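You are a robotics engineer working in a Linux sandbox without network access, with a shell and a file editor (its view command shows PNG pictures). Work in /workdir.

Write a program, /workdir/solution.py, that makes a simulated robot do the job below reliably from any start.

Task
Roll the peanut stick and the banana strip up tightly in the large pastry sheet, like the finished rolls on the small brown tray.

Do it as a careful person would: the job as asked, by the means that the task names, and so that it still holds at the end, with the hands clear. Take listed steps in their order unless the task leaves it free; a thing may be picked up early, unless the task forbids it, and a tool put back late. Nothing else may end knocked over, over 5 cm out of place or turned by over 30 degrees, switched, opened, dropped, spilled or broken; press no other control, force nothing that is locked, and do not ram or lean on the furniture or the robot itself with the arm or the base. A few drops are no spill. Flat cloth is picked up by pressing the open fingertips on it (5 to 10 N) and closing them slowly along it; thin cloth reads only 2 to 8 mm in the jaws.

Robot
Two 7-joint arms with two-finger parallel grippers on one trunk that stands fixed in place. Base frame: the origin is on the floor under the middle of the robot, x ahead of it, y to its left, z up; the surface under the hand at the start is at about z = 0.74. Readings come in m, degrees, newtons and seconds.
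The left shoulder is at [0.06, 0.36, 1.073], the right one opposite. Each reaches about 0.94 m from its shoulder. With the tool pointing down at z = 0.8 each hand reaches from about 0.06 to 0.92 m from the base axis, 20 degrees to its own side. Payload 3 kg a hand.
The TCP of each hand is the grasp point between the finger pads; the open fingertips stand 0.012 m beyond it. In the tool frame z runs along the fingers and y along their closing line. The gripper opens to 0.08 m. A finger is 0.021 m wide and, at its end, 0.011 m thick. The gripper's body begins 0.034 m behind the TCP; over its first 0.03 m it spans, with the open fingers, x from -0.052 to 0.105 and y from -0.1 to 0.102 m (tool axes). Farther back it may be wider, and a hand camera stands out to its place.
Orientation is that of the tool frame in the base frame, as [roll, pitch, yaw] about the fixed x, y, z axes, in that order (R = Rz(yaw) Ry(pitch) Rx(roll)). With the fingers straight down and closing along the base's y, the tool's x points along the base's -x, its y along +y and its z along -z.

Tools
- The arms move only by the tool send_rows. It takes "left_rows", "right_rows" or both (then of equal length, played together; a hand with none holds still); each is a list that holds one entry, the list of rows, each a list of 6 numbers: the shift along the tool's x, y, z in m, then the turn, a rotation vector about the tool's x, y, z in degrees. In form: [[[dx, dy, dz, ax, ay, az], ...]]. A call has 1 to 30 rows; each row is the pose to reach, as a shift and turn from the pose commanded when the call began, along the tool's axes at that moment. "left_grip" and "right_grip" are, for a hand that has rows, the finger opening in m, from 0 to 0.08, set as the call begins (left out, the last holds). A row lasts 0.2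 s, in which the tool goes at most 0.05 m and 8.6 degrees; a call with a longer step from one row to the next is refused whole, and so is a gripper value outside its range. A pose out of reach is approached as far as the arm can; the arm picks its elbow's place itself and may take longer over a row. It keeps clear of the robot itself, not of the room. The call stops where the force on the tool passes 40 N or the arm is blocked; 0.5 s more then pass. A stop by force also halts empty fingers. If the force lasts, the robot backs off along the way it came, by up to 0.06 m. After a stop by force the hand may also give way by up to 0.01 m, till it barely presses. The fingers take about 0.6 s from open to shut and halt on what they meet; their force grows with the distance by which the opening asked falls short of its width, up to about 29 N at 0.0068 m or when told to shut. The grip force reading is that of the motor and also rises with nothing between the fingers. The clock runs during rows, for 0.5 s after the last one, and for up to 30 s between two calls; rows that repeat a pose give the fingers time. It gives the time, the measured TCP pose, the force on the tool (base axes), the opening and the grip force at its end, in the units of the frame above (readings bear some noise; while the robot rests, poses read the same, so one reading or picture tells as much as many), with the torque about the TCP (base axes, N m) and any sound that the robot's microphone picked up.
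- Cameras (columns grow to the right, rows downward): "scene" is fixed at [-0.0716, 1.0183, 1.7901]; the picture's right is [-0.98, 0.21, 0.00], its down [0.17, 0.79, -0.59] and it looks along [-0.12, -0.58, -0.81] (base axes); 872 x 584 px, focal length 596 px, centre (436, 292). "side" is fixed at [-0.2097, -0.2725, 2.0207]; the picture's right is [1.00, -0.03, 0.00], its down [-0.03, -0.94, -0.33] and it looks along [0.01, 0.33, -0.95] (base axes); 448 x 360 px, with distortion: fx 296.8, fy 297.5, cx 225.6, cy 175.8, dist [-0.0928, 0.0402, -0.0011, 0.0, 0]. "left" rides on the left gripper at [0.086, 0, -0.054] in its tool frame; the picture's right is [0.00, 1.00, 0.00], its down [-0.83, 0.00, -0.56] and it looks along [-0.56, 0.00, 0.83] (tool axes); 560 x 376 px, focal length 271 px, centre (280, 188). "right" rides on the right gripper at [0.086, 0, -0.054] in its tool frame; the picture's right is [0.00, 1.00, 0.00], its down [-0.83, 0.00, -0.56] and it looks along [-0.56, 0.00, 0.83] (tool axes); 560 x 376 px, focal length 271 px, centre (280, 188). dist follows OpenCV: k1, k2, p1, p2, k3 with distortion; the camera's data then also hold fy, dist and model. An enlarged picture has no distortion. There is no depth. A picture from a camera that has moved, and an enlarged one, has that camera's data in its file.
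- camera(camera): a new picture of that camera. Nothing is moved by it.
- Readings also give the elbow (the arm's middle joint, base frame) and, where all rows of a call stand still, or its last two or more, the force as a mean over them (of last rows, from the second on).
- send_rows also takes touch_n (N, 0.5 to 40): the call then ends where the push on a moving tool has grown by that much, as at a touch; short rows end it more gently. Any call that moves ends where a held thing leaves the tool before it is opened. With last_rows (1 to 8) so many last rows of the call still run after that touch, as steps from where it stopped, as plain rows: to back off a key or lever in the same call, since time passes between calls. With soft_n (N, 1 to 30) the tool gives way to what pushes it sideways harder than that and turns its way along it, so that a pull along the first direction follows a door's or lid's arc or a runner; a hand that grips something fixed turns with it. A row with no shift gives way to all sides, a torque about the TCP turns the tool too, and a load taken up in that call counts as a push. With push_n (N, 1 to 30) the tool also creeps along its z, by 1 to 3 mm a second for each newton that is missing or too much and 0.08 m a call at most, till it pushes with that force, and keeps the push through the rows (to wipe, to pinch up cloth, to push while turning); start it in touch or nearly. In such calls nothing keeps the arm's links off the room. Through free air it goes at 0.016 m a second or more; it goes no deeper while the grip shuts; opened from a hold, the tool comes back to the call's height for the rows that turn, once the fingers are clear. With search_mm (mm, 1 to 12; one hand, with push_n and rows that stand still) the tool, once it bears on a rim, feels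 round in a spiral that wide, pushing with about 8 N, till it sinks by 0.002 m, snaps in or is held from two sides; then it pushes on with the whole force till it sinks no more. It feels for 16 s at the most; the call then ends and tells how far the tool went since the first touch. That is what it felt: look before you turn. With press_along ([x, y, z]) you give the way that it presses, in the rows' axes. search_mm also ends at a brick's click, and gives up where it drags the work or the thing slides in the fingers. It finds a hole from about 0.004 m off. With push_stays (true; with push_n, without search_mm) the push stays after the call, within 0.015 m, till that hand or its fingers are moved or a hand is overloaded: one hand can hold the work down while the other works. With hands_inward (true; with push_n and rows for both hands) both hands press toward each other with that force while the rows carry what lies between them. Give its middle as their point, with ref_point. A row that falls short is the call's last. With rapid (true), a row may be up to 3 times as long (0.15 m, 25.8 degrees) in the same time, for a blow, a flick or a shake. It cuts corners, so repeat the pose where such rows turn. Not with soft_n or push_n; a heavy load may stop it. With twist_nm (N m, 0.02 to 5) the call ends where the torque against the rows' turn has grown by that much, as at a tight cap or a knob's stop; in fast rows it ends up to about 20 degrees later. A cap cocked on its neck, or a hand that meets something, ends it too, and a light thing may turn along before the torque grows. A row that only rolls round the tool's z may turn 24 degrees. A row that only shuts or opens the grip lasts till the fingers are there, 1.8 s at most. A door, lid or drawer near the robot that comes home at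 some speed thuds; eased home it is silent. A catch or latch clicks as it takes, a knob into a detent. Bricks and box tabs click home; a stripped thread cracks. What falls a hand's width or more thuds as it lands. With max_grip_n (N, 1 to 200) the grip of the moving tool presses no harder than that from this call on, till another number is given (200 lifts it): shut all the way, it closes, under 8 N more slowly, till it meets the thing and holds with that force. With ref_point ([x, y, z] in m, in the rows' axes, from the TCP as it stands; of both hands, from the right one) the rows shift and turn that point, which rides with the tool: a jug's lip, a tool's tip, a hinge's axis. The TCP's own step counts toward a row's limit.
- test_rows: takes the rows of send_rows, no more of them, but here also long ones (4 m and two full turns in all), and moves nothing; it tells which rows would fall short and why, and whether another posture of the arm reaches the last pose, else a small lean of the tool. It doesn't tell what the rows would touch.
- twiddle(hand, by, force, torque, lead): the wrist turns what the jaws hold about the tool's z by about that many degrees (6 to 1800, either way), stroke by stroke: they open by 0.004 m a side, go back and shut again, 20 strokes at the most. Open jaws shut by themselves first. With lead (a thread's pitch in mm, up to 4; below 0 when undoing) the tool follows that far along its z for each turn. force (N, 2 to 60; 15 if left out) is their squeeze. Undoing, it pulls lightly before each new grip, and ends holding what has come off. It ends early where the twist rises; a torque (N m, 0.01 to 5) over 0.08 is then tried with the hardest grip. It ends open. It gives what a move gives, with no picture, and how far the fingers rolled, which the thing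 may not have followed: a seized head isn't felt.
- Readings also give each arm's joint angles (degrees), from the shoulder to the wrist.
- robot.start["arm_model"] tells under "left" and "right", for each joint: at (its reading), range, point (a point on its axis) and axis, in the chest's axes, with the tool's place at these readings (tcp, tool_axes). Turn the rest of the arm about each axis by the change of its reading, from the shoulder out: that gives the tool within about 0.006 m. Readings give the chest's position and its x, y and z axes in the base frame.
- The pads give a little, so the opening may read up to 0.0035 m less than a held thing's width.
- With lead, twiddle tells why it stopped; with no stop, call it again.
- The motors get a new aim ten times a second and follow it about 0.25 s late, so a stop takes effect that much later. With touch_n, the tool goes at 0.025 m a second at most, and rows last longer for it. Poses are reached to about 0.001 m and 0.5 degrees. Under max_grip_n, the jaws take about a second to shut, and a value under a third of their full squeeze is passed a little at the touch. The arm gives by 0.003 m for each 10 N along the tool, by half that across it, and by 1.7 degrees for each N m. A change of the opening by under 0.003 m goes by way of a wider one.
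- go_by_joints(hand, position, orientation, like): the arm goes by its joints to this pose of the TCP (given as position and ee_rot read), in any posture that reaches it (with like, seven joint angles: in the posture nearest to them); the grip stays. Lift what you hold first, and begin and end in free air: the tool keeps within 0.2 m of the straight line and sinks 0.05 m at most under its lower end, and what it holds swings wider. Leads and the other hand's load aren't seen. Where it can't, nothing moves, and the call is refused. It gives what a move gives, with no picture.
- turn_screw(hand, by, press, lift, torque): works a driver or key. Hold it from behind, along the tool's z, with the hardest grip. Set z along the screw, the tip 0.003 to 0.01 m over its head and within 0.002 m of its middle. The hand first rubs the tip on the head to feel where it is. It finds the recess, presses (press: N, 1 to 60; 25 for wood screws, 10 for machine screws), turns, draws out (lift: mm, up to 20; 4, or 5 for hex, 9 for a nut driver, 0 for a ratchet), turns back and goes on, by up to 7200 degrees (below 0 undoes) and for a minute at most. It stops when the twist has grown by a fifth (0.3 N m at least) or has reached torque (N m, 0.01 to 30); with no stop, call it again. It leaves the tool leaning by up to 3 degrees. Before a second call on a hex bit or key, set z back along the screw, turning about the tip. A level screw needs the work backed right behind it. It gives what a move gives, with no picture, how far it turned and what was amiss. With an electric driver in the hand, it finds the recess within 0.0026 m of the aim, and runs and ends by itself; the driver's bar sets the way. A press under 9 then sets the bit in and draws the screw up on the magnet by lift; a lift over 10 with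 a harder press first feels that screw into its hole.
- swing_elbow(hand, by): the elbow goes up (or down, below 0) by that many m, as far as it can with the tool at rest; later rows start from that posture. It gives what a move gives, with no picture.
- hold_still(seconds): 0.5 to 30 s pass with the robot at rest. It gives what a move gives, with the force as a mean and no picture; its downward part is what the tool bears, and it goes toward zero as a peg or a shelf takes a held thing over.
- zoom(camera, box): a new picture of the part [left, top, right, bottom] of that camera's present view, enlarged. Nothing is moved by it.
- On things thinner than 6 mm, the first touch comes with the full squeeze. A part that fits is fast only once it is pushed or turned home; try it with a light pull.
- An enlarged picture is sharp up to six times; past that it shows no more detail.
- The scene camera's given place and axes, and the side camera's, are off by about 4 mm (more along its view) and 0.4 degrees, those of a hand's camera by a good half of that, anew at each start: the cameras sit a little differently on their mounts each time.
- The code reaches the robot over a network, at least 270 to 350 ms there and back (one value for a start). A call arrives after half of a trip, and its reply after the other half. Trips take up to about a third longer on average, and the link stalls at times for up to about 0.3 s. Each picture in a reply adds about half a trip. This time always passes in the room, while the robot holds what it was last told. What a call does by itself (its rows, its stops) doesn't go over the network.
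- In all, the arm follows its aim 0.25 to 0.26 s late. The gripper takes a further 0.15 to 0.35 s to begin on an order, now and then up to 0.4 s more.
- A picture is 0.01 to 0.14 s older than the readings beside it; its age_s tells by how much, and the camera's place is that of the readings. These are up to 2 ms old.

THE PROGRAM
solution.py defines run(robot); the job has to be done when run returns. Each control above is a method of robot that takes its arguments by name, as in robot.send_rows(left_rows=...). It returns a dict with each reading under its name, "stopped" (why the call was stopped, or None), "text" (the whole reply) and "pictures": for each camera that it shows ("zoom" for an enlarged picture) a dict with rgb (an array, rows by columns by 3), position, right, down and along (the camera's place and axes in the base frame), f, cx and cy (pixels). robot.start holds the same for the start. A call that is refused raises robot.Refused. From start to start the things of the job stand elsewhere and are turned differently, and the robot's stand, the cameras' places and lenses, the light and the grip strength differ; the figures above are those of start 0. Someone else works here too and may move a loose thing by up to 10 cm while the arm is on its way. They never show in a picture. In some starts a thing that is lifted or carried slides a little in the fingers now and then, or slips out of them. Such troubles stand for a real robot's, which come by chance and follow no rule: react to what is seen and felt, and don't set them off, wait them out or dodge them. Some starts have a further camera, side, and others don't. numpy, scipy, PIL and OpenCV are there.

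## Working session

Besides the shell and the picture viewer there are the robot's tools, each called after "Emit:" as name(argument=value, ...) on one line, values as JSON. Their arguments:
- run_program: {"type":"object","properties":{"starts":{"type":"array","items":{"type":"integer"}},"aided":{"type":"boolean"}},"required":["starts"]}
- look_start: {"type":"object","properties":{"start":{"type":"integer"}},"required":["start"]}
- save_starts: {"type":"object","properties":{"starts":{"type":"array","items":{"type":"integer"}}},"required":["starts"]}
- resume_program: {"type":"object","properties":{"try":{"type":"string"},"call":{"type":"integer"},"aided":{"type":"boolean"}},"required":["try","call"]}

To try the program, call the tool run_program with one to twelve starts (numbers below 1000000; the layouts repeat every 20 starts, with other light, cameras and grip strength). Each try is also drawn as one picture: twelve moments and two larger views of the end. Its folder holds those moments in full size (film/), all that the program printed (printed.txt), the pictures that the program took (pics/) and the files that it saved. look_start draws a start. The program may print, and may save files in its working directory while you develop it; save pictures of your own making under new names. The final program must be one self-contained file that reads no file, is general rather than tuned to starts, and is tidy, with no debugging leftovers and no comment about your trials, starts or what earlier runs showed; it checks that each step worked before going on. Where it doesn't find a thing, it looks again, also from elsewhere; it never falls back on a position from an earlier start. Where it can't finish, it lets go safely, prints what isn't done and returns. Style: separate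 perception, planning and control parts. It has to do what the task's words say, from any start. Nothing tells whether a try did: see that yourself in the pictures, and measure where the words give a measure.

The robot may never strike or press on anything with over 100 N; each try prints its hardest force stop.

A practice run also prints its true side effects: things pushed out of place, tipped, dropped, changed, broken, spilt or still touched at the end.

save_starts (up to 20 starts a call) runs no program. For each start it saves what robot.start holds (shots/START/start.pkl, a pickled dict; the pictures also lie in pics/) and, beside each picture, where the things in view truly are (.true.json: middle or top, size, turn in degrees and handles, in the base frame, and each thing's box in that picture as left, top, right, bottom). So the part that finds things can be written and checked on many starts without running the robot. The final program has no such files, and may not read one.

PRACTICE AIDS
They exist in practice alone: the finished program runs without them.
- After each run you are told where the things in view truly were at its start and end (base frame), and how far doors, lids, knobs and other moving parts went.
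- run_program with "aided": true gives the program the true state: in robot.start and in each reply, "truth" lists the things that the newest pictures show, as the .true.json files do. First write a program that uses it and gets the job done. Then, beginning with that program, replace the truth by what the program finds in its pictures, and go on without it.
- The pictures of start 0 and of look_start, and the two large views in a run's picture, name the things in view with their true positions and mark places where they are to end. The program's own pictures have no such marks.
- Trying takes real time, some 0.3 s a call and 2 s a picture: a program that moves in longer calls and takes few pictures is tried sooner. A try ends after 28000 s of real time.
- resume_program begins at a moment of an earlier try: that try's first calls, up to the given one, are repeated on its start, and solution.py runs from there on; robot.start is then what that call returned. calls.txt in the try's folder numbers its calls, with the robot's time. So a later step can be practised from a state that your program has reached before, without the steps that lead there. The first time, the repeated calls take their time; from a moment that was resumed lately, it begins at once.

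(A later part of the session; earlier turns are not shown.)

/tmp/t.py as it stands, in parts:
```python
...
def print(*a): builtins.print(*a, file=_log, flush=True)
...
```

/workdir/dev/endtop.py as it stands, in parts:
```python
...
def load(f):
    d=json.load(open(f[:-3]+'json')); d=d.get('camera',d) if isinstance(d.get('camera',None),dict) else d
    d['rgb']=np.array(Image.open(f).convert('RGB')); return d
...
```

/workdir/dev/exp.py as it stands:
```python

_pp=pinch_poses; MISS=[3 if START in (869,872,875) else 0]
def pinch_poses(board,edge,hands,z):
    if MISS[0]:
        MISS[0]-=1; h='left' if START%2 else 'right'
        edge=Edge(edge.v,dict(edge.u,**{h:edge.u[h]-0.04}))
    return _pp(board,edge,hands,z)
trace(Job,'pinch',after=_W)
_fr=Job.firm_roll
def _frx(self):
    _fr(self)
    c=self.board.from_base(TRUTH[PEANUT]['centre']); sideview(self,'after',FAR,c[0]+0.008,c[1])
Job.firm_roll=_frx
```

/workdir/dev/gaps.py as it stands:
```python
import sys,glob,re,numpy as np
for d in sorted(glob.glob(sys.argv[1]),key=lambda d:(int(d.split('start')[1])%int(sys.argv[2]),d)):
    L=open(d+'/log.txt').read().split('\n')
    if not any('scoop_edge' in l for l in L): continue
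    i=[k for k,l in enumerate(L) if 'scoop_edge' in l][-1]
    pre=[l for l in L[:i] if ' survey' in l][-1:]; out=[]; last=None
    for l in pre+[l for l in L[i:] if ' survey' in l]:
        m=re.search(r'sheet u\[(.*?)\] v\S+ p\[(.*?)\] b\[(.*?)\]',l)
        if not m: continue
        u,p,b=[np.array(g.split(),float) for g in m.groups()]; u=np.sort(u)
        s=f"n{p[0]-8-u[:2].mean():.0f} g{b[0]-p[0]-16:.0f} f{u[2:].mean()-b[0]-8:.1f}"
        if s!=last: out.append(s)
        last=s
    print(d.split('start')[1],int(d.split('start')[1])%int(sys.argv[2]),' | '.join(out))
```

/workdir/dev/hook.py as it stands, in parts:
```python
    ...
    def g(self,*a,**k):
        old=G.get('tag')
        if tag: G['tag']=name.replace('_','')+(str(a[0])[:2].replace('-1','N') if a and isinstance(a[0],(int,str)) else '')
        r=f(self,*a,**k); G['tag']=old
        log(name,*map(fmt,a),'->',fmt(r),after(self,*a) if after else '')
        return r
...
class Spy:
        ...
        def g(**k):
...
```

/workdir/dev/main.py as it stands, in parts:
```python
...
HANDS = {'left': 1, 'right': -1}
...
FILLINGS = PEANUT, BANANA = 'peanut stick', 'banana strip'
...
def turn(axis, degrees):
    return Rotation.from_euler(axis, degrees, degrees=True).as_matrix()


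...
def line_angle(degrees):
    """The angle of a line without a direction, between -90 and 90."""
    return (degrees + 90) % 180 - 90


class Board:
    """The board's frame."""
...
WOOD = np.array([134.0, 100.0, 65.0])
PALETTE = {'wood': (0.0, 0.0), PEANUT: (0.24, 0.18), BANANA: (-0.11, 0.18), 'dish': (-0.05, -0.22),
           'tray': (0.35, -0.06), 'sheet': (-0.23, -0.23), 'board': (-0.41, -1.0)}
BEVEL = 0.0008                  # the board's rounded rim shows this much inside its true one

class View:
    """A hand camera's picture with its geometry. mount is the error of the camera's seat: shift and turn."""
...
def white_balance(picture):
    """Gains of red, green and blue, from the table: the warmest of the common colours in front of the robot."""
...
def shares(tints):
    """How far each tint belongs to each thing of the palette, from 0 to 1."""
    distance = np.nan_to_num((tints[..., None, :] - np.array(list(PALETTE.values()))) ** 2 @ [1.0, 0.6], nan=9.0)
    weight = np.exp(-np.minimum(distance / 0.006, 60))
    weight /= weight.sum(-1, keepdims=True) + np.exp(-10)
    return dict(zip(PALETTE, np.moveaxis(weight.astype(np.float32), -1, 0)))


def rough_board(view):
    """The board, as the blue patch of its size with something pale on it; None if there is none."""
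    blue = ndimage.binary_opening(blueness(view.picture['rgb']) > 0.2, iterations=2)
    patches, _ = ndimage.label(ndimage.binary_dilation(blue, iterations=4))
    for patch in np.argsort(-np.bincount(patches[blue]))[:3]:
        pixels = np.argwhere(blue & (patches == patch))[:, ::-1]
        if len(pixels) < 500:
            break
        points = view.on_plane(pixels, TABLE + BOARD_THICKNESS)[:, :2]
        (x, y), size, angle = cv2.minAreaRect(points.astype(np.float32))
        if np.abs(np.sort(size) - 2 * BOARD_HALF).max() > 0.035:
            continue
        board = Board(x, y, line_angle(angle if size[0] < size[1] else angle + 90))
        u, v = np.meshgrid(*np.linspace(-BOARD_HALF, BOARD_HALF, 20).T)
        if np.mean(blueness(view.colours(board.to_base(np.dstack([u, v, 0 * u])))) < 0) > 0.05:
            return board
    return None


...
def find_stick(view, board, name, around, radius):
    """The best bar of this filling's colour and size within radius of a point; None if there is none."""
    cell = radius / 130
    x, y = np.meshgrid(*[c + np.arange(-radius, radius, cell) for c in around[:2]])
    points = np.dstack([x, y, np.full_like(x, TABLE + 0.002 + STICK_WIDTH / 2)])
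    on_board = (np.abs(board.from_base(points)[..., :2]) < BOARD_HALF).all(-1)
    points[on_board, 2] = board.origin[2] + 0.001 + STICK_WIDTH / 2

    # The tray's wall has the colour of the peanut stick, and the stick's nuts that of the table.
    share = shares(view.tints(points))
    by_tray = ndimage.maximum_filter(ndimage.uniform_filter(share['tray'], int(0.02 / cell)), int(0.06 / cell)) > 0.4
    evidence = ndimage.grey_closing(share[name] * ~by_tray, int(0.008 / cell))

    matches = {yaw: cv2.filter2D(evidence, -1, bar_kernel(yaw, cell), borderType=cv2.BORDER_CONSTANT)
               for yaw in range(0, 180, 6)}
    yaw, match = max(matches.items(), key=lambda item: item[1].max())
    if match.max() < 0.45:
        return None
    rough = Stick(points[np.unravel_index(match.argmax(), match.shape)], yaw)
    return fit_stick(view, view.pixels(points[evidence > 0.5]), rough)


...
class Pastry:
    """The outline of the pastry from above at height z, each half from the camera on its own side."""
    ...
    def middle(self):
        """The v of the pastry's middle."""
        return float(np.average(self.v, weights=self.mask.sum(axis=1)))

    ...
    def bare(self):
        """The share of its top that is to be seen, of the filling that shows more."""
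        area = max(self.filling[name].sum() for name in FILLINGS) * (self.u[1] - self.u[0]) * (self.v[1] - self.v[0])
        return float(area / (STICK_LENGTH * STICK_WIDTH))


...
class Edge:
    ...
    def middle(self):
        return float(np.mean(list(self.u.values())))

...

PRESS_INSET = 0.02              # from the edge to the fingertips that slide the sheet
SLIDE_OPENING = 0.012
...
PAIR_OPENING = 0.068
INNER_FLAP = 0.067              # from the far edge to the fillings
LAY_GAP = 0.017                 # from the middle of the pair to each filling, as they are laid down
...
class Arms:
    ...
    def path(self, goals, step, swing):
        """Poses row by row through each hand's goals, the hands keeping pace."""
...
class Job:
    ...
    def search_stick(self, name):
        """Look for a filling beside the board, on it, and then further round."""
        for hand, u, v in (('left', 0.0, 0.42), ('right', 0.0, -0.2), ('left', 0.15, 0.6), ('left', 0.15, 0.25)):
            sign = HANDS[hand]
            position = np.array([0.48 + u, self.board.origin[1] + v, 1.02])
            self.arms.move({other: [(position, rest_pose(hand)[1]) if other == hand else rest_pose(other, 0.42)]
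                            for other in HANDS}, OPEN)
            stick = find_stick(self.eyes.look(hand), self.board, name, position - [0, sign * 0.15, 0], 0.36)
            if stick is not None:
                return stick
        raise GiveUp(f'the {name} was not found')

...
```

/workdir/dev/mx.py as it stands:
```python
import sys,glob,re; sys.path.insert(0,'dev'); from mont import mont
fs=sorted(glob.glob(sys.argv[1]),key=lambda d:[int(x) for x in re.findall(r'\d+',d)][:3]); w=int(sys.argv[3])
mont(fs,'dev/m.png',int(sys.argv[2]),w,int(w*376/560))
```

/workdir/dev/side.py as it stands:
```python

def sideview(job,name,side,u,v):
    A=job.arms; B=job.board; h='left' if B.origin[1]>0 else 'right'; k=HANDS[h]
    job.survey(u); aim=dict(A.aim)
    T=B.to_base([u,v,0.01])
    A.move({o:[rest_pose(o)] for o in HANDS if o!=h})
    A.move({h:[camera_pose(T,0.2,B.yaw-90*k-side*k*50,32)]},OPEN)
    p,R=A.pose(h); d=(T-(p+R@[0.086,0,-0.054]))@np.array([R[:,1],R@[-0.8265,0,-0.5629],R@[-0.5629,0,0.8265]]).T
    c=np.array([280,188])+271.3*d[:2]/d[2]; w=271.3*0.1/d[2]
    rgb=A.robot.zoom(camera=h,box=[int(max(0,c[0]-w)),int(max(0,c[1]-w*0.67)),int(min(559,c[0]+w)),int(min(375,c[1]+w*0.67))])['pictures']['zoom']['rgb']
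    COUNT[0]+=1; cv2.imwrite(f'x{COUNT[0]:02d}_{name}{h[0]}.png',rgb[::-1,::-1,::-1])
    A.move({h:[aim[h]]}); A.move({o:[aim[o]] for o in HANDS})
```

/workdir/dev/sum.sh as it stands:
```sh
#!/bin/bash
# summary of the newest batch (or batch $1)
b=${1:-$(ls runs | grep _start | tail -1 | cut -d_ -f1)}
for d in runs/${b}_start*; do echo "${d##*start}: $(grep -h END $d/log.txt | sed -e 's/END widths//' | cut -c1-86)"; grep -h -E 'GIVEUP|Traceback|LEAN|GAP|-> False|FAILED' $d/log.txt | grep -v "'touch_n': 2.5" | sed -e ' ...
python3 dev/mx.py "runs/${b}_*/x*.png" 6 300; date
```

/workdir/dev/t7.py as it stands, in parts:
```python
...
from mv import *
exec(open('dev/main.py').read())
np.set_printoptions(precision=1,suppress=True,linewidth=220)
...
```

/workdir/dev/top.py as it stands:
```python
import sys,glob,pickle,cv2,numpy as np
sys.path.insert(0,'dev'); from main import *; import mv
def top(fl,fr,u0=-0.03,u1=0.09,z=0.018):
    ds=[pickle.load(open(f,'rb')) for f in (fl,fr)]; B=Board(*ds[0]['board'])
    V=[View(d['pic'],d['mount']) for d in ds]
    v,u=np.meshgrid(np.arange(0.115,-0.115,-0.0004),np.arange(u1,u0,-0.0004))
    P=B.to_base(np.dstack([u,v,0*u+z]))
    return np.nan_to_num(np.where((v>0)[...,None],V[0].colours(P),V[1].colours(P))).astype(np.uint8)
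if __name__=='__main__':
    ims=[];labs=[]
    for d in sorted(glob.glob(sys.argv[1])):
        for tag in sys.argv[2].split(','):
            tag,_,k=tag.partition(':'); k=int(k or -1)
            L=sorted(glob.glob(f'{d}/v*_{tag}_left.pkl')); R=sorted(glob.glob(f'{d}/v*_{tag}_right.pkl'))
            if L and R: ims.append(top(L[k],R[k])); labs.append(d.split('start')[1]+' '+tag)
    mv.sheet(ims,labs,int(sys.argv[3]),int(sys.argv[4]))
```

View /workdir/dev/m.png

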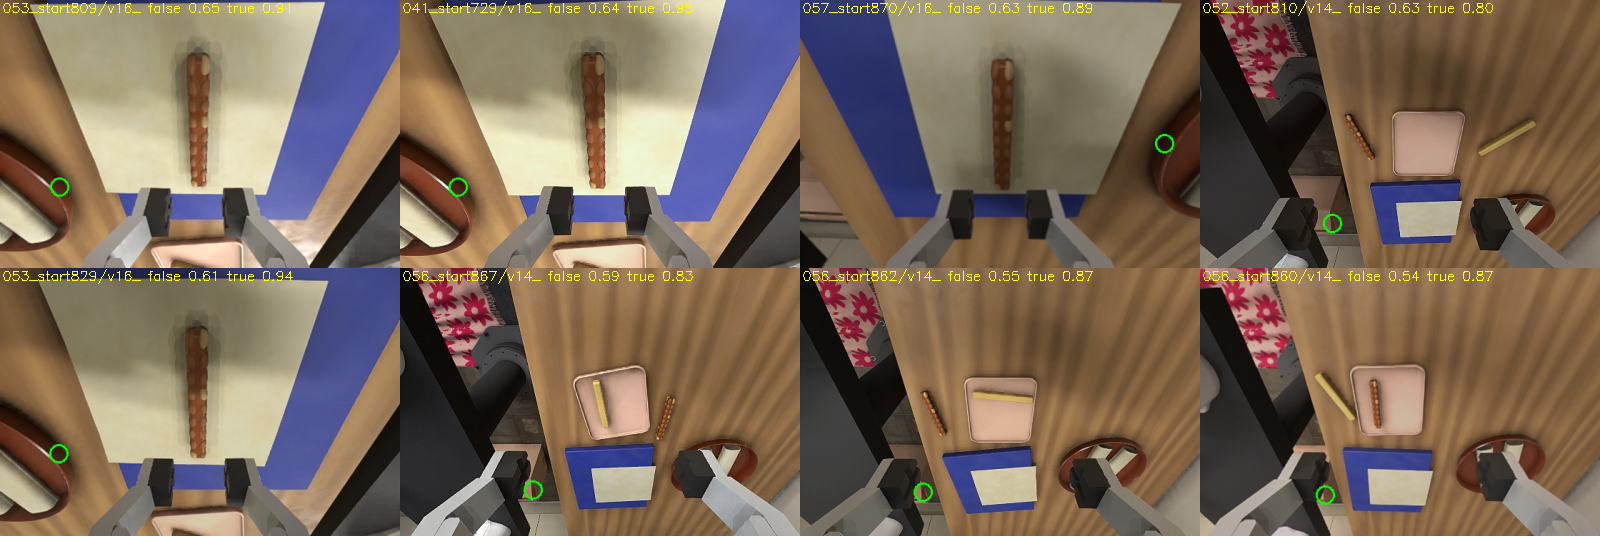

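```bash
cd /workdir; python3 - <<'EOF'
s=open('dev/main.py').read()
def rep(a,b):
    global s
    assert s.count(a)==1,(s.count(a),a); s=s.replace(a,b)
rep('''PALETTE = {'wood': (0.0, 0.0), PEANUT: (0.24, 0.18), BANANA: (-0.11, 0.18), 'dish': (-0.05, -0.22),
           'tray': (0.35, -0.06), 'sheet': (-0.23, -0.23), 'board': (-0.41, -1.0)}
''','''PALETTE = {PEANUT: [(0.24, 0.18), (0.17, -0.02)],       # matt, and with a sheen on it
           BANANA: [(-0.11, 0.18)], 'wood': [(0.0, 0.0)], 'dish': [(-0.05, -0.22)], 'tray': [(0.35, -0.06)],
           'sheet': [(-0.23, -0.23)], 'board': [(-0.41, -1.0)]}
''')
old=s[s.index('    distance = np.nan_to_num((tints'):s.index('def rough_board')]
rep(old,'''    def likeness(tint):
        return np.exp(-np.minimum(np.nan_to_num((tints - tint) ** 2 @ [1.0, 0.6], nan=9.0) / 0.006, 60))

    weights = {name: sum(map(likeness, own)) for name, own in PALETTE.items()}
    total = sum(weights.values()) + np.exp(-10)
    return {name: (weight / total).astype(np.float32) for name, weight in weights.items()}


''')
rep('if match.max() < 0.45:','if match.max() < 0.6:')
rep('''        for hand, u, v in (('left', 0.0, 0.42), ('right', 0.0, -0.2), ('left', 0.15, 0.6), ('left', 0.15, 0.25)):
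            sign = HANDS[hand]
            position = np.array([0.48 + u, self.board.origin[1] + v, 1.02])
''','''        for hand, x, aside in SEARCH_VIEWPOINTS:
            sign = HANDS[hand]
            position = np.array([x, self.board.origin[1] + aside, 1.02])
''')
rep('''PRESS_INSET =''','''# Whence to look for a filling: the hand, its x, and its y from the board's middle.
SEARCH_VIEWPOINTS = (('left', 0.48, 0.42), ('right', 0.48, -0.2), ('left', 0.36, 0.45), ('left', 0.63, 0.6),
                     ('left', 0.63, 0.25))

PRESS_INSET =''')
open('dev/main.py','w').write(s)
EOF
cat > dev/scores.py <<'EOF'
import sys,glob,pickle,numpy as np
sys.path.insert(0,'dev'); import main; from main import *
from multiprocessing import Pool
cv2.setNumThreads(1)
_f=cv2.filter2D; BEST=[0]
def spy(*a,**k):
    m=_f(*a,**k); BEST[0]=max(BEST[0],m.max()); return m
cv2.filter2D=spy
def one(d):
    out=[]; g={}; fs=sorted(glob.glob(d+'/v*.pkl')); laid=False; ends={}
    for f in fs:
        tag=f.split('_')[-2]; hand=f.split('_')[-1][:-4]; laid|=tag=='layba'
        if hand in g and not (tag.startswith('searchstick') or tag in('laype','layba','end') or tag=='slideout' and (laid or 'v08' in f or 'v09' in f)): continue
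        D=pickle.load(open(f,'rb')); pic=D['pic'] if D.get('raw') is None else dict(D['pic'],rgb=D['raw'])
        if hand not in g: g[hand]=white_balance(pic); continue
        if '5057' in d: continue
        V=View(dict(pic,rgb=pic['rgb']*g[hand]),D['mount']); p=V.position; B=Board(*D['board'])
        if tag=='end':
            ends[hand]=V
            if len(ends)==2: out.append((f,'bare','',Pastry(ends,B,0.012).bare(),None))
            continue
        kind='far' if 'search' in tag else 'near' if 'lay' in tag else 'board' if laid else 'absent'
        for name in ([PEANUT if tag.endswith('pe') else BANANA] if kind in('far','near') else FILLINGS):
            if name not in D['truth']: continue
            t=D['truth'][name]; BEST[0]=0
            s=find_stick(V,B,name,*{'far':(p-[0,HANDS[hand]*0.236,0],0.36),'near':(p+V.axes[:,2]*0.15,0.16)}.get(kind,(B.origin,0.15)))
            out.append((f,kind,name,BEST[0],None if s is None else np.abs([*((s.middle-t['centre'])@turn('z',t['yaw']))[:2]*1e3,line_angle(s.yaw-t['yaw'])])))
    return out
if __name__=='__main__':
    with Pool(2) as p: R=sum(p.map(one,sorted(glob.glob('runs/04[1256]_*')+glob.glob('runs/05[23567]_*'))),[])
    pickle.dump(R,open('dev/scores.pkl','wb')); np.set_printoptions(precision=2,suppress=True)
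    print('bare',sorted([(round(r[3],3),r[0][5:19]) for r in R if r[1]=='bare'])[-4:])
    for name in FILLINGS:
      for kind in ('far','near','board','absent'):
        S=sorted([r for r in R if r[1]==kind and r[2]==name],key=lambda r:r[3]); E=np.array([r[4] for r in S if r[4] is not None]).reshape(-1,3)
        print(name,kind,len(S),'score',np.percentile([r[3] for r in S],[0,2,50,100]),'err50',np.median(E,0) if len(E) else '','max',E.max(0) if len(E) else '')
        if kind!='absent': print('   missed',[(r[0][5:],round(float(r[3]),2)) for r in S if r[4] is None][:8])
EOF
timeout 570 python3 dev/scores.py
```

```text
bare [(0.013, '053_start819/v'), (0.014, '046_start806/v'), (0.018, '042_start765/v'), (0.044, '045_start798/v')]
peanut stick far 81 score [0.04 0.37 0.87 0.93] err50 [2.67 1.04 0.87] max [7.47 3.24 2.07]
   missed [('057_start869/v19_searchstickpe_left.pkl', 0.04), ('057_start869/v18_searchstickpe_left.pkl', 0.32), ('057_start869/v17_searchstickpe_right.pkl', 0.41)]
peanut stick near 154 score [0.85 0.88 0.93 0.98] err50 [1.27 0.42 0.84] max [3.96 2.81 1.78]
   missed []
peanut stick board 306 score [0.61 0.73 0.88 0.97] err50 [5.34 0.67 0.6 ] max [12.26  2.11  1.73]
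   missed []
peanut stick absent 158 score [0.01 0.01 0.05 0.64] err50 [ 67.44 132.29  82.46] max [ 67.44 132.29  82.46]
banana strip far 77 score [0.83 0.89 0.97 0.99] err50 [1.91 1.26 0.34] max [5.09 5.07 1.25]
   missed []
banana strip near 154 score [0.89 0.92 0.99 1.  ] err50 [1.08 0.53 0.25] max [3.62 2.37 1.05]
   missed []
banana strip board 306 score [0.66 0.78 0.97 1.  ] err50 [4.74 0.69 0.33] max [8.05 2.67 1.92]
   missed []
banana strip absent 158 score [0.   0.   0.01 0.08] err50  max 
```

```bash
cd /workdir; python3 - <<'EOF'
import pickle,numpy as np
R=pickle.load(open('dev/scores.pkl','rb'))
for name in ('peanut stick','banana strip'):
    S=[r for r in R if r[1]=='board' and r[2]==name]; P=[(round(float(a[3]),2),round(float(b[3]),2),a[0][5:21]) for a,b in zip(S[::2],S[1::2])]
    print(name,sorted(P,key=lambda p:max(p[:2]))[:3],sorted(P,key=lambda p:min(p[:2]))[:3])
EOF
python3 dev/top.py 'runs/057_start87[01346]' windnearflap:0,firmroll:0,end 3 500; grep -h "carry_over\|pinch_edge" runs/057_start87[01346]/log.txt | cut -c1-110
```

```text
peanut stick [(0.82, 0.7, '057_start874/v22'), (0.81, 0.83, '045_start794/v20'), (0.84, 0.84, '042_start740/v20')] [(0.86, 0.61, '042_start771/v20'), (0.85, 0.67, '057_start874/v20'), (0.88, 0.68, '046_start802/v22')]
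banana strip [(0.94, 0.84, '046_start807/v20'), (0.94, 0.93, '052_start5094/v2'), (0.95, 0.94, '042_start767/v20')] [(0.96, 0.66, '057_start874/v20'), (0.99, 0.71, '046_start805/v22'), (0.99, 0.75, '042_start771/v22')]
[189] carry_over . Edge(v -10.5 u [120.5, 117.5]) 49.8 -> True w 0.0074 0.0075 gap 0.271
[240] pinch_edge Edge(v -8.5 u [-48.5, -50.5]) -> True w 0.0017 0.002 gap 0.286
[251] carry_over . Edge(v -8.5 u [-48.5, -50.5]) 16.0 -> True w 0.0072 0.0077 gap 0.238
[186] carry_over . Edge(v -5.5 u [120.5, 119.5]) 51.6 -> True w 0.009 0.0088 gap 0.333
[239] pinch_edge Edge(v -4.5 u [-46.5, -50.0]) -> True w 0.0018 0.0014 gap 0.35
[251] carry_over . Edge(v -4.5 u [-46.5, -50.0]) 20.0 -> True w 0.0081 0.0069 gap 0.304
[173] carry_over . Edge(v -9.0 u [120.0, 120.0]) 51.8 -> True w 0.0073 0.0074 gap 0.324
[224] pinch_edge Edge(v -9.0 u [-49.5, -49.0]) -> True w 0.0018 0.0019 gap 0.34
[234] carry_over . Edge(v -9.0 u [-49.5, -49.0]) 16.5 -> True w 0.0073 0.008 gap 0.295
[172] carry_over . Edge(v -3.5 u [120.5, 120.5]) 53.7 -> True w 0.0071 0.0073 gap 0.279
[223] pinch_edge Edge(v -3.5 u [-49.0, -49.0]) -> True w 0.0015 0.0016 gap 0.299
[234] carry_over . Edge(v -3.5 u [-49.0, -49.0]) 22.5 -> True w 0.0071 0.0075 gap 0.246
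[182] carry_over . Edge(v 2.0 u [119.8, 116.5]) 51.8 -> True w 0.0073 0.0072 gap 0.279
[233] pinch_edge Edge(v 3.0 u [-50.0, -52.0]) -> True w 0.0016 0.0022 gap 0.295
[245] carry_over . Edge(v 3.0 u [-50.0, -52.0]) 21.0 -> True w 0.0073 0.0079 gap 0.24
```

View /workdir/dev/m.png

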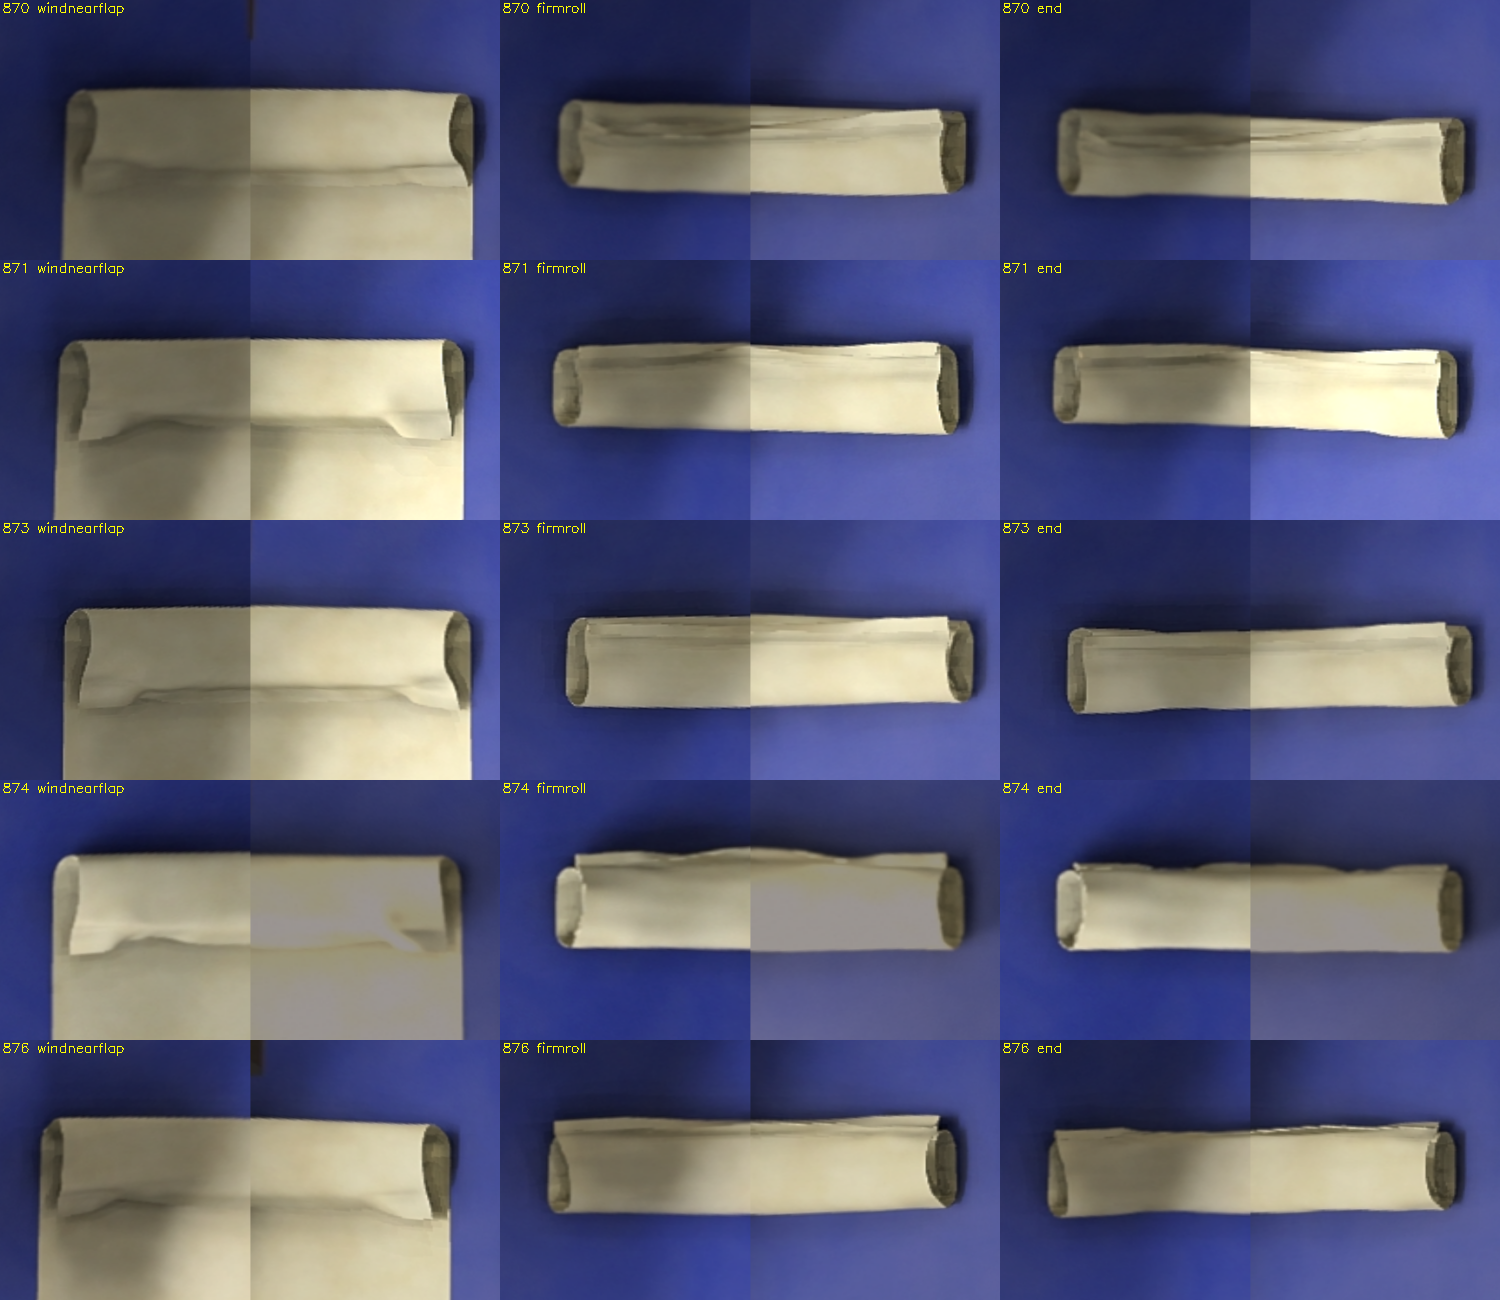

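```bash
cd /workdir; sed -i 's/^INNER_FLAP = 0.067 /INNER_FLAP = 0.065 /' dev/main.py; grep -n "^INNER_FLAP" dev/main.py; sed -i 's/MISS=\[3 if START in (869,872,875) else 0\]/MISS=[0]/' dev/exp.py; cat dev/main.py dev/hook.py dev/side.py dev/exp.py > solution.py; python3 -c "import solution"
```

```text
392:INNER_FLAP = 0.065              # from the far edge to the fillings
```

Emit:
run_program(starts=[869,879,880,881,882,883,884,885,886,887,889,890], aided=true)

```text
start 869: the program ran to its end; ended at 358 s after 199 calls; force stops 0; side effects: none; picture: runs/058_start869/film.png
truly, at the start (base frame, m): large pastry sheet middle [0.329, 0.0, 0.756]; peanut stick middle [0.259, 0.286, 0.748], turned 156.0 degrees; banana strip middle [0.385, 0.3, 0.752], turned 147.0 degrees; finished pastry roll middle [0.61, 0.082, 0.754], turned -80.0 degrees; finished pastry roll middle [0.668, 0.09, 0.754], turned -87.0 degrees; small brown tray middle [0.641, 0.086, 0.751], turned -83.0 degrees; filling dish middle [0.387, 0.291, 0.745], turned -84.0 degrees; blue pastry board middle [0.362, -0.003, 0.748], turned -91.0 degrees
truly, at the end (base frame, m): large pastry sheet middle [0.392, 0.003, 0.767]; peanut stick middle [0.383, 0.003, 0.765], turned 86.0 degrees; banana strip middle [0.399, -0.001, 0.765], turned 86.0 degrees; filling dish middle [0.387, 0.291, 0.745], turned -84.0 degrees; blue pastry board middle [0.363, -0.003, 0.748], turned -91.0 degrees; finished pastry roll middle [0.61, 0.082, 0.754], turned -80.0 degrees; small brown tray middle [0.641, 0.086, 0.751], turned -83.0 degrees; finished pastry roll middle [0.668, 0.09, 0.754], turned -87.0 degrees

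start 879: the program ran to its end; ended at 318 s after 178 calls; force stops 0; side effects: none; picture: runs/058_start879/film.png
truly, at the start (base frame, m): large pastry sheet middle [0.479, -0.05, 0.756]; peanut stick middle [0.407, 0.268, 0.748], turned -74.0 degrees; banana strip middle [0.563, 0.21, 0.752], turned -90.0 degrees; blue pastry board middle [0.473, -0.04, 0.748], turned -90.0 degrees; finished pastry roll middle [0.761, -0.04, 0.754], turned -59.0 degrees; small brown tray middle [0.788, -0.026, 0.751], turned -62.0 degrees; finished pastry roll middle [0.812, -0.014, 0.754], turned -66.0 degrees; filling dish middle [0.535, 0.21, 0.745], turned -90.0 degrees
truly, at the end (base frame, m): large pastry sheet middle [0.506, -0.047, 0.767]; peanut stick middle [0.495, -0.049, 0.765], turned -91.0 degrees; banana strip middle [0.511, -0.047, 0.765], turned -91.0 degrees; filling dish middle [0.535, 0.21, 0.745], turned -90.0 degrees; blue pastry board middle [0.473, -0.04, 0.748], turned -90.0 degrees; finished pastry roll middle [0.761, -0.04, 0.754], turned -59.0 degrees; small brown tray middle [0.788, -0.026, 0.751], turned -62.0 degrees; finished pastry roll middle [0.812, -0.014, 0.754], turned -66.0 degrees

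start 880: the program ran to its end; ended at 346 s after 185 calls; force stops 0; side effects: none; picture: runs/058_start880/film.png
truly, at the start (base frame, m): large pastry sheet middle [0.429, 0.0, 0.756]; peanut stick middle [0.43, 0.288, 0.752], turned -89.0 degrees; banana strip middle [0.353, 0.304, 0.748], turned -64.0 degrees; blue pastry board middle [0.444, 0.011, 0.748], turned -93.0 degrees; filling dish middle [0.458, 0.288, 0.745], turned -89.0 degrees; finished pastry roll middle [0.704, 0.088, 0.754], turned -73.0 degrees; small brown tray middle [0.734, 0.096, 0.751], turned -76.0 degrees; finished pastry roll middle [0.76, 0.102, 0.754], turned -80.0 degrees
truly, at the end (base frame, m): large pastry sheet middle [0.474, 0.002, 0.767]; peanut stick middle [0.465, 0.005, 0.765], turned -93.0 degrees; banana strip middle [0.481, 0.005, 0.765], turned -93.0 degrees; filling dish middle [0.458, 0.288, 0.745], turned -89.0 degrees; blue pastry board middle [0.444, 0.011, 0.748], turned -93.0 degrees; finished pastry roll middle [0.704, 0.088, 0.754], turned -73.0 degrees; small brown tray middle [0.734, 0.096, 0.751], turned -76.0 degrees; finished pastry roll middle [0.76, 0.102, 0.754], turned -80.0 degrees

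start 881: the program ran to its end; ended at 358 s after 185 calls; force stops 0; side effects: none; picture: runs/058_start881/film.png
truly, at the start (base frame, m): large pastry sheet middle [0.429, -0.15, 0.756]; peanut stick middle [0.457, 0.11, 0.752], turned -90.0 degrees; banana strip middle [0.57, 0.19, 0.748], turned -95.0 degrees; filling dish middle [0.485, 0.11, 0.745], turned -90.0 degrees; blue pastry board middle [0.47, -0.147, 0.748], turned -96.0 degrees; finished pastry roll middle [0.716, -0.062, 0.754], turned -91.0 degrees
truly, at the end (base frame, m): large pastry sheet middle [0.496, -0.153, 0.767]; peanut stick middle [0.487, -0.152, 0.765], turned -96.0 degrees; banana strip middle [0.502, -0.16, 0.765], turned -96.0 degrees; filling dish middle [0.485, 0.11, 0.745], turned -90.0 degrees; blue pastry board middle [0.471, -0.147, 0.748], turned -96.0 degrees; finished pastry roll middle [0.716, -0.062, 0.754], turned -91.0 degrees; small brown tray middle [0.746, -0.064, 0.751], turned -94.0 degrees; finished pastry roll middle [0.774, -0.066, 0.754], turned -98.0 degrees; peanut roll pack middle [0.653, -0.5, 0.514], turned -88.0 degrees; peanut brittle pack middle [0.735, -0.5, 0.514], turned -91.0 degrees; snack tray middle [0.735, -0.5, 0.506], turned -90.0 degrees

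start 882: the program ran to its end; ended at 339 s after 185 calls; force stops 0; side effects: none; picture: runs/058_start882/film.png
truly, at the start (base frame, m): large pastry sheet middle [0.429, -0.1, 0.756]; peanut stick middle [0.345, 0.157, 0.748], turned -78.0 degrees; banana strip middle [0.49, 0.205, 0.752], turned 173.0 degrees; blue pastry board middle [0.467, -0.097, 0.748], turned -83.0 degrees; filling dish middle [0.485, 0.16, 0.745], turned -90.0 degrees; finished pastry roll middle [0.716, -0.013, 0.754], turned -100.0 degrees; small brown tray middle [0.746, -0.02, 0.751], turned -103.0 degrees; finished pastry roll middle [0.773, -0.026, 0.754], turned -107.0 degrees
truly, at the end (base frame, m): large pastry sheet middle [0.505, -0.1, 0.768]; peanut stick middle [0.496, -0.104, 0.765], turned -82.0 degrees; banana strip middle [0.511, -0.097, 0.765], turned 98.0 degrees; filling dish middle [0.485, 0.16, 0.745], turned -90.0 degrees; blue pastry board middle [0.468, -0.097, 0.748], turned -83.0 degrees; finished pastry roll middle [0.716, -0.013, 0.754], turned -100.0 degrees; small brown tray middle [0.746, -0.02, 0.751], turned -103.0 degrees; finished pastry roll middle [0.773, -0.026, 0.754], turned -107.0 degrees

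start 883: the program ran to its end; ended at 320 s after 178 calls; force stops 0; side effects: none; picture: runs/058_start883/film.png
truly, at the start (base frame, m): large pastry sheet middle [0.479, -0.05, 0.756]; peanut stick middle [0.496, 0.233, 0.752], turned -83.0 degrees; banana strip middle [0.423, 0.189, 0.748], turned 125.0 degrees; blue pastry board middle [0.475, -0.047, 0.748], turned -89.0 degrees; finished pastry roll middle [0.755, 0.013, 0.754], turned -77.0 degrees; small brown tray middle [0.785, 0.018, 0.751], turned -80.0 degrees; finished pastry roll middle [0.813, 0.023, 0.754], turned -84.0 degrees; filling dish middle [0.523, 0.236, 0.745], turned -83.0 degrees
truly, at the end (base frame, m): large pastry sheet middle [0.505, -0.048, 0.767]; peanut stick middle [0.495, -0.048, 0.765], turned -90.0 degrees; banana strip middle [0.511, -0.05, 0.765], turned 90.0 degrees; filling dish middle [0.523, 0.236, 0.745], turned -83.0 degrees; blue pastry board middle [0.475, -0.047, 0.748], turned -89.0 degrees; finished pastry roll middle [0.755, 0.013, 0.754], turned -77.0 degrees; small brown tray middle [0.785, 0.018, 0.751], turned -80.0 degrees; finished pastry roll middle [0.813, 0.023, 0.754], turned -84.0 degrees

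start 884: the program ran to its end; ended at 352 s after 190 calls; force stops 0; side effects: none; picture: runs/058_start884/film.png
truly, at the start (base frame, m): large pastry sheet middle [0.429, 0.0, 0.756]; peanut stick middle [0.372, 0.329, 0.748], turned 77.0 degrees; banana strip middle [0.479, 0.203, 0.752], turned -179.0 degrees; filling dish middle [0.485, 0.26, 0.745], turned -90.0 degrees; blue pastry board middle [0.441, 0.01, 0.748], turned -86.0 degrees
truly, at the end (base frame, m): large pastry sheet middle [0.48, -0.001, 0.767]; peanut stick middle [0.468, -0.003, 0.765], turned 94.0 degrees; banana strip middle [0.484, -0.001, 0.765], turned -86.0 degrees; filling dish middle [0.485, 0.259, 0.745], turned -90.0 degrees; blue pastry board middle [0.441, 0.01, 0.748], turned -86.0 degrees; finished pastry roll middle [0.71, -0.017, 0.754], turned -61.0 degrees; small brown tray middle [0.738, -0.004, 0.751], turned -64.0 degrees; finished pastry roll middle [0.762, 0.008, 0.754], turned -68.0 degrees

start 885: the program ran to its end; ended at 350 s after 185 calls; force stops 0; side effects: none; picture: runs/058_start885/film.png
truly, at the start (base frame, m): large pastry sheet middle [0.429, 0.0, 0.756]; peanut stick middle [0.452, 0.282, 0.752], turned -82.0 degrees; banana strip middle [0.507, 0.29, 0.752], turned -82.0 degrees; filling dish middle [0.48, 0.286, 0.745], turned -82.0 degrees; finished pastry roll middle [0.716, -0.002, 0.754], turned -68.0 degrees; small brown tray middle [0.745, 0.008, 0.751], turned -71.0 degrees; finished pastry roll middle [0.771, 0.017, 0.754], turned -75.0 degrees; blue pastry board middle [0.461, 0.012, 0.748], turned -86.0 degrees
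truly, at the end (base frame, m): large pastry sheet middle [0.493, 0.0, 0.768]; peanut stick middle [0.484, -0.001, 0.765], turned -85.0 degrees; banana strip middle [0.5, 0.0, 0.765], turned -85.0 degrees; filling dish middle [0.48, 0.286, 0.745], turned -82.0 degrees; blue pastry board middle [0.461, 0.012, 0.748], turned -86.0 degrees; finished pastry roll middle [0.716, -0.002, 0.754], turned -68.0 degrees; small brown tray middle [0.745, 0.008, 0.751], turned -71.0 degrees; finished pastry roll middle [0.771, 0.017, 0.754], turned -75.0 degrees; peanut roll pack middle [0.653, -0.35, 0.514], turned -88.0 degrees; peanut brittle pack middle [0.735, -0.35, 0.514], turned -91.0 degrees; snack tray middle [0.735, -0.35, 0.506], turned -90.0 degrees

start 886: the program ran to its end; ended at 348 s after 185 calls; force stops 0; side effects: none; picture: runs/058_start886/film.png
truly, at the start (base frame, m): large pastry sheet middle [0.479, -0.15, 0.756]; peanut stick middle [0.402, 0.085, 0.748], turned -73.0 degrees; banana strip middle [0.563, 0.11, 0.752], turned -90.0 degrees; blue pastry board middle [0.512, -0.153, 0.748], turned -98.0 degrees; filling dish middle [0.535, 0.11, 0.745], turned -90.0 degrees
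truly, at the end (base frame, m): large pastry sheet middle [0.542, -0.153, 0.767]; peanut stick middle [0.532, -0.15, 0.765], turned -99.0 degrees; banana strip middle [0.548, -0.152, 0.765], turned -99.0 degrees; filling dish middle [0.535, 0.11, 0.745], turned -90.0 degrees; finished pastry roll middle [0.751, 0.022, 0.754], turned -81.0 degrees; small brown tray middle [0.781, 0.026, 0.751], turned -84.0 degrees; blue pastry board middle [0.512, -0.153, 0.748], turned -98.0 degrees; finished pastry roll middle [0.808, 0.029, 0.754], turned -88.0 degrees

start 887: the program ran to its end; ended at 325 s after 185 calls; force stops 0; side effects: none; picture: runs/058_start887/film.png
truly, at the start (base frame, m): large pastry sheet middle [0.479, -0.05, 0.756]; peanut stick middle [0.622, 0.189, 0.748], turned -94.0 degrees; banana strip middle [0.483, 0.232, 0.752], turned 100.0 degrees; filling dish middle [0.51, 0.225, 0.745], turned -79.0 degrees; blue pastry board middle [0.509, -0.037, 0.748], turned -87.0 degrees; finished pastry roll middle [0.747, 0.015, 0.754], turned -80.0 degrees; small brown tray middle [0.777, 0.018, 0.751], turned -83.0 degrees; finished pastry roll middle [0.804, 0.022, 0.754], turned -87.0 degrees
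truly, at the end (base frame, m): large pastry sheet middle [0.54, -0.051, 0.768]; peanut stick middle [0.534, -0.06, 0.765], turned -87.0 degrees; banana strip middle [0.55, -0.058, 0.765], turned 93.0 degrees; filling dish middle [0.51, 0.225, 0.745], turned -79.0 degrees; blue pastry board middle [0.509, -0.037, 0.748], turned -87.0 degrees; finished pastry roll middle [0.747, 0.015, 0.754], turned -80.0 degrees; small brown tray middle [0.777, 0.018, 0.751], turned -83.0 degrees; finished pastry roll middle [0.804, 0.022, 0.754], turned -87.0 degrees

start 889: the program ran to its end; ended at 350 s after 186 calls; force stops 0; side effects: none; picture: runs/058_start889/film.png
truly, at the start (base frame, m): large pastry sheet middle [0.329, 0.0, 0.756]; peanut stick middle [0.259, 0.286, 0.748], turned 156.0 degrees; banana strip middle [0.385, 0.3, 0.752], turned 147.0 degrees; finished pastry roll middle [0.61, 0.082, 0.754], turned -80.0 degrees; finished pastry roll middle [0.668, 0.09, 0.754], turned -87.0 degrees; small brown tray middle [0.641, 0.086, 0.751], turned -83.0 degrees; filling dish middle [0.387, 0.291, 0.745], turned -84.0 degrees; blue pastry board middle [0.362, -0.003, 0.748], turned -91.0 degrees
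truly, at the end (base frame, m): large pastry sheet middle [0.389, 0.002, 0.768]; peanut stick middle [0.38, 0.0, 0.765], turned 88.0 degrees; banana strip middle [0.396, 0.0, 0.765], turned 88.0 degrees; filling dish middle [0.387, 0.291, 0.745], turned -84.0 degrees; blue pastry board middle [0.363, -0.003, 0.748], turned -91.0 degrees; finished pastry roll middle [0.61, 0.082, 0.754], turned -80.0 degrees; small brown tray middle [0.641, 0.086, 0.751], turned -83.0 degrees; finished pastry roll middle [0.668, 0.09, 0.754], turned -87.0 degrees

start 890: the program ran to its end; ended at 333 s after 185 calls; force stops 0; side effects: none; picture: runs/058_start890/film.png
truly, at the start (base frame, m): large pastry sheet middle [0.479, -0.05, 0.755]; peanut stick middle [0.4, 0.232, 0.748], turned -69.0 degrees; banana strip middle [0.694, 0.234, 0.748], turned 42.0 degrees; blue pastry board middle [0.526, -0.041, 0.748], turned -86.0 degrees; filling dish middle [0.535, 0.21, 0.745], turned -90.0 degrees; finished pastry roll middle [0.766, -0.048, 0.754], turned -89.0 degrees; small brown tray middle [0.797, -0.049, 0.751], turned -92.0 degrees; finished pastry roll middle [0.824, -0.051, 0.754], turned -96.0 degrees
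truly, at the end (base frame, m): large pastry sheet middle [0.548, -0.048, 0.768]; peanut stick middle [0.541, -0.051, 0.765], turned -86.0 degrees; banana strip middle [0.556, -0.046, 0.765], turned 94.0 degrees; filling dish middle [0.535, 0.21, 0.745], turned -90.0 degrees; blue pastry board middle [0.526, -0.041, 0.748], turned -86.0 degrees; finished pastry roll middle [0.766, -0.048, 0.754], turned -89.0 degrees; small brown tray middle [0.797, -0.049, 0.751], turned -92.0 degrees; finished pastry roll middle [0.824, -0.051, 0.754], turned -96.0 degrees
```

```bash
cd /workdir; bash dev/sum.sh; python3 dev/gaps.py 'runs/058_*' 1
```

```text
869: [354]  [39.5 39.  38.5 38.5 37.5 37.  37.5 38.8 39.8 42.  41. ] bare 8.210794379313802
879: [313]  [45.  42.  37.5 37.8 38.  38.5 38.  38.  40.3 42.5 42.3] bare 0.011783136924107
880: [341]  [40.  40.  39.  38.5 38.  38.5 38.5 39.  40.  41.5 40.5] bare 0.002543674657742
881: [353]  [41.5 41.  39.3 38.5 39.5 39.  39.8 38.5 40.3 41.5 41.5] bare 0.017750944693883
[121]    MOVE FAILED stopped in row 8 (left hand): the force on the tool changed by as much as was asked [('left', array([0.4, 0.4, 3. ]))] {'step': 0.003, 'touch_n': 4}
882: [334]  [40.5 41.5 39.8 39.  41.  41.5 40.  39.5 39.  41.  41. ] bare 0.000812013633549
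883: [315]  [38.5 38.5 36.5 38.3 38.5 38.8 39.3 40.5 40.5 41.5 41.5] bare 0.003558334211508
884: [348]  [41.  39.8 38.5 39.3 40.  40.  39.5 38.5 38.5 41.5 41. ] bare 0.004654746750990
[112]    MOVE FAILED stopped in row 8 (left hand): the force on the tool changed by as much as was asked [('left', array([0.2, 0.2, 2.4]))] {'step': 0.003, 'touch_n': 4}
885: [345]  [41.5 41.5 39.5 39.  39.5 39.  39.  39.5 40.5 43.  44. ] bare 0.000194680551066
886: [343]  [40.  40.3 39.3 39.  39.  38.8 37.8 39.  40.  39.  40. ] bare 0.005239796638488
887: [320]  [45.8 45.  44.3 44.  41.3 38.3 37.  36.3 36.5 37.5 35.5] bare 0.016986300547917
889: [345]  [37.  37.8 36.5 37.  37.  36.5 36.  36.  37.5 40.  40.5] bare 0.000959803288181
890: [328]  [39.  38.5 36.8 36.5 37.5 37.  37.5 37.  37.  38.3 38. ] bare 0.003268767148256
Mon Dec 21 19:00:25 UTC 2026
869 0 n73 g0 f63.5 | n69 g2 f2.5 | n70 g1 f2.0 | n4 g0 f10.0 | n3 g0 f6.0 | n3 g0 f5.5
879 0 n74 g0 f64.5 | n68 g2 f3.5 | n70 g0 f4.0 | n2 g0 f9.5 | n2 g0 f10.0 | n2 g0 f10.5
880 0 n73 g0 f65.0 | n70 g1 f1.5 | n70 g1 f2.0 | n71 g1 f2.5 | n2 g0 f7.0 | n1 g0 f7.5 | n2 g0 f3.0 | n3 g0 f3.0 | n2 g0 f3.5
881 0 n70 g1 f66.0 | n68 g2 f3.5 | n70 g0 f3.5 | n2 g2 f6.5 | n4 g0 f4.5
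882 0 n74 g-1 f64.5 | n72 g0 f2.5 | n73 g0 f0.5 | n1 g1 f6.0 | n2 g0 f5.0 | n2 g0 f5.5 | n3 g0 f5.0
883 0 n72 g0 f66.5 | n68 g2 f3.0 | n70 g1 f3.0 | n2 g0 f6.0 | n4 g0 f3.0 | n3 g0 f3.5
884 0 n76 g-1 f63.5 | n73 g0 f3.0 | n74 g0 f2.5 | n2 g0 f8.0 | n2 g0 f8.5
885 0 n72 g0 f65.0 | n70 g1 f1.5 | n70 g0 f2.5 | n72 g0 f1.5 | n2 g0 f9.5 | n3 g0 f9.0 | n4 g0 f5.5 | n4 g0 f6.5
886 0 n73 g-1 f65.0 | n69 g2 f1.0 | n71 g0 f2.0 | n2 g0 f8.5 | n3 g0 f5.5 | n3 g0 f5.0
887 0 n73 g0 f64.5 | n70 g2 f2.5 | n72 g0 f2.0 | n2 g0 f8.0 | n8 g0 f1.0 | n8 g1 f0.0
889 0 n72 g0 f66.0 | n68 g3 f3.0 | n70 g1 f4.5 | n4 g1 f4.5 | n5 g0 f2.0 | n4 g0 f2.5
890 0 n72 g0 f66.5 | n68 g1 f2.5 | n67 g1 f2.5 | n67 g1 f3.0 | n4 g1 f3.5 | n4 g0 f3.5 | n3 g0 f2.5 | n4 g-1 f2.5
```

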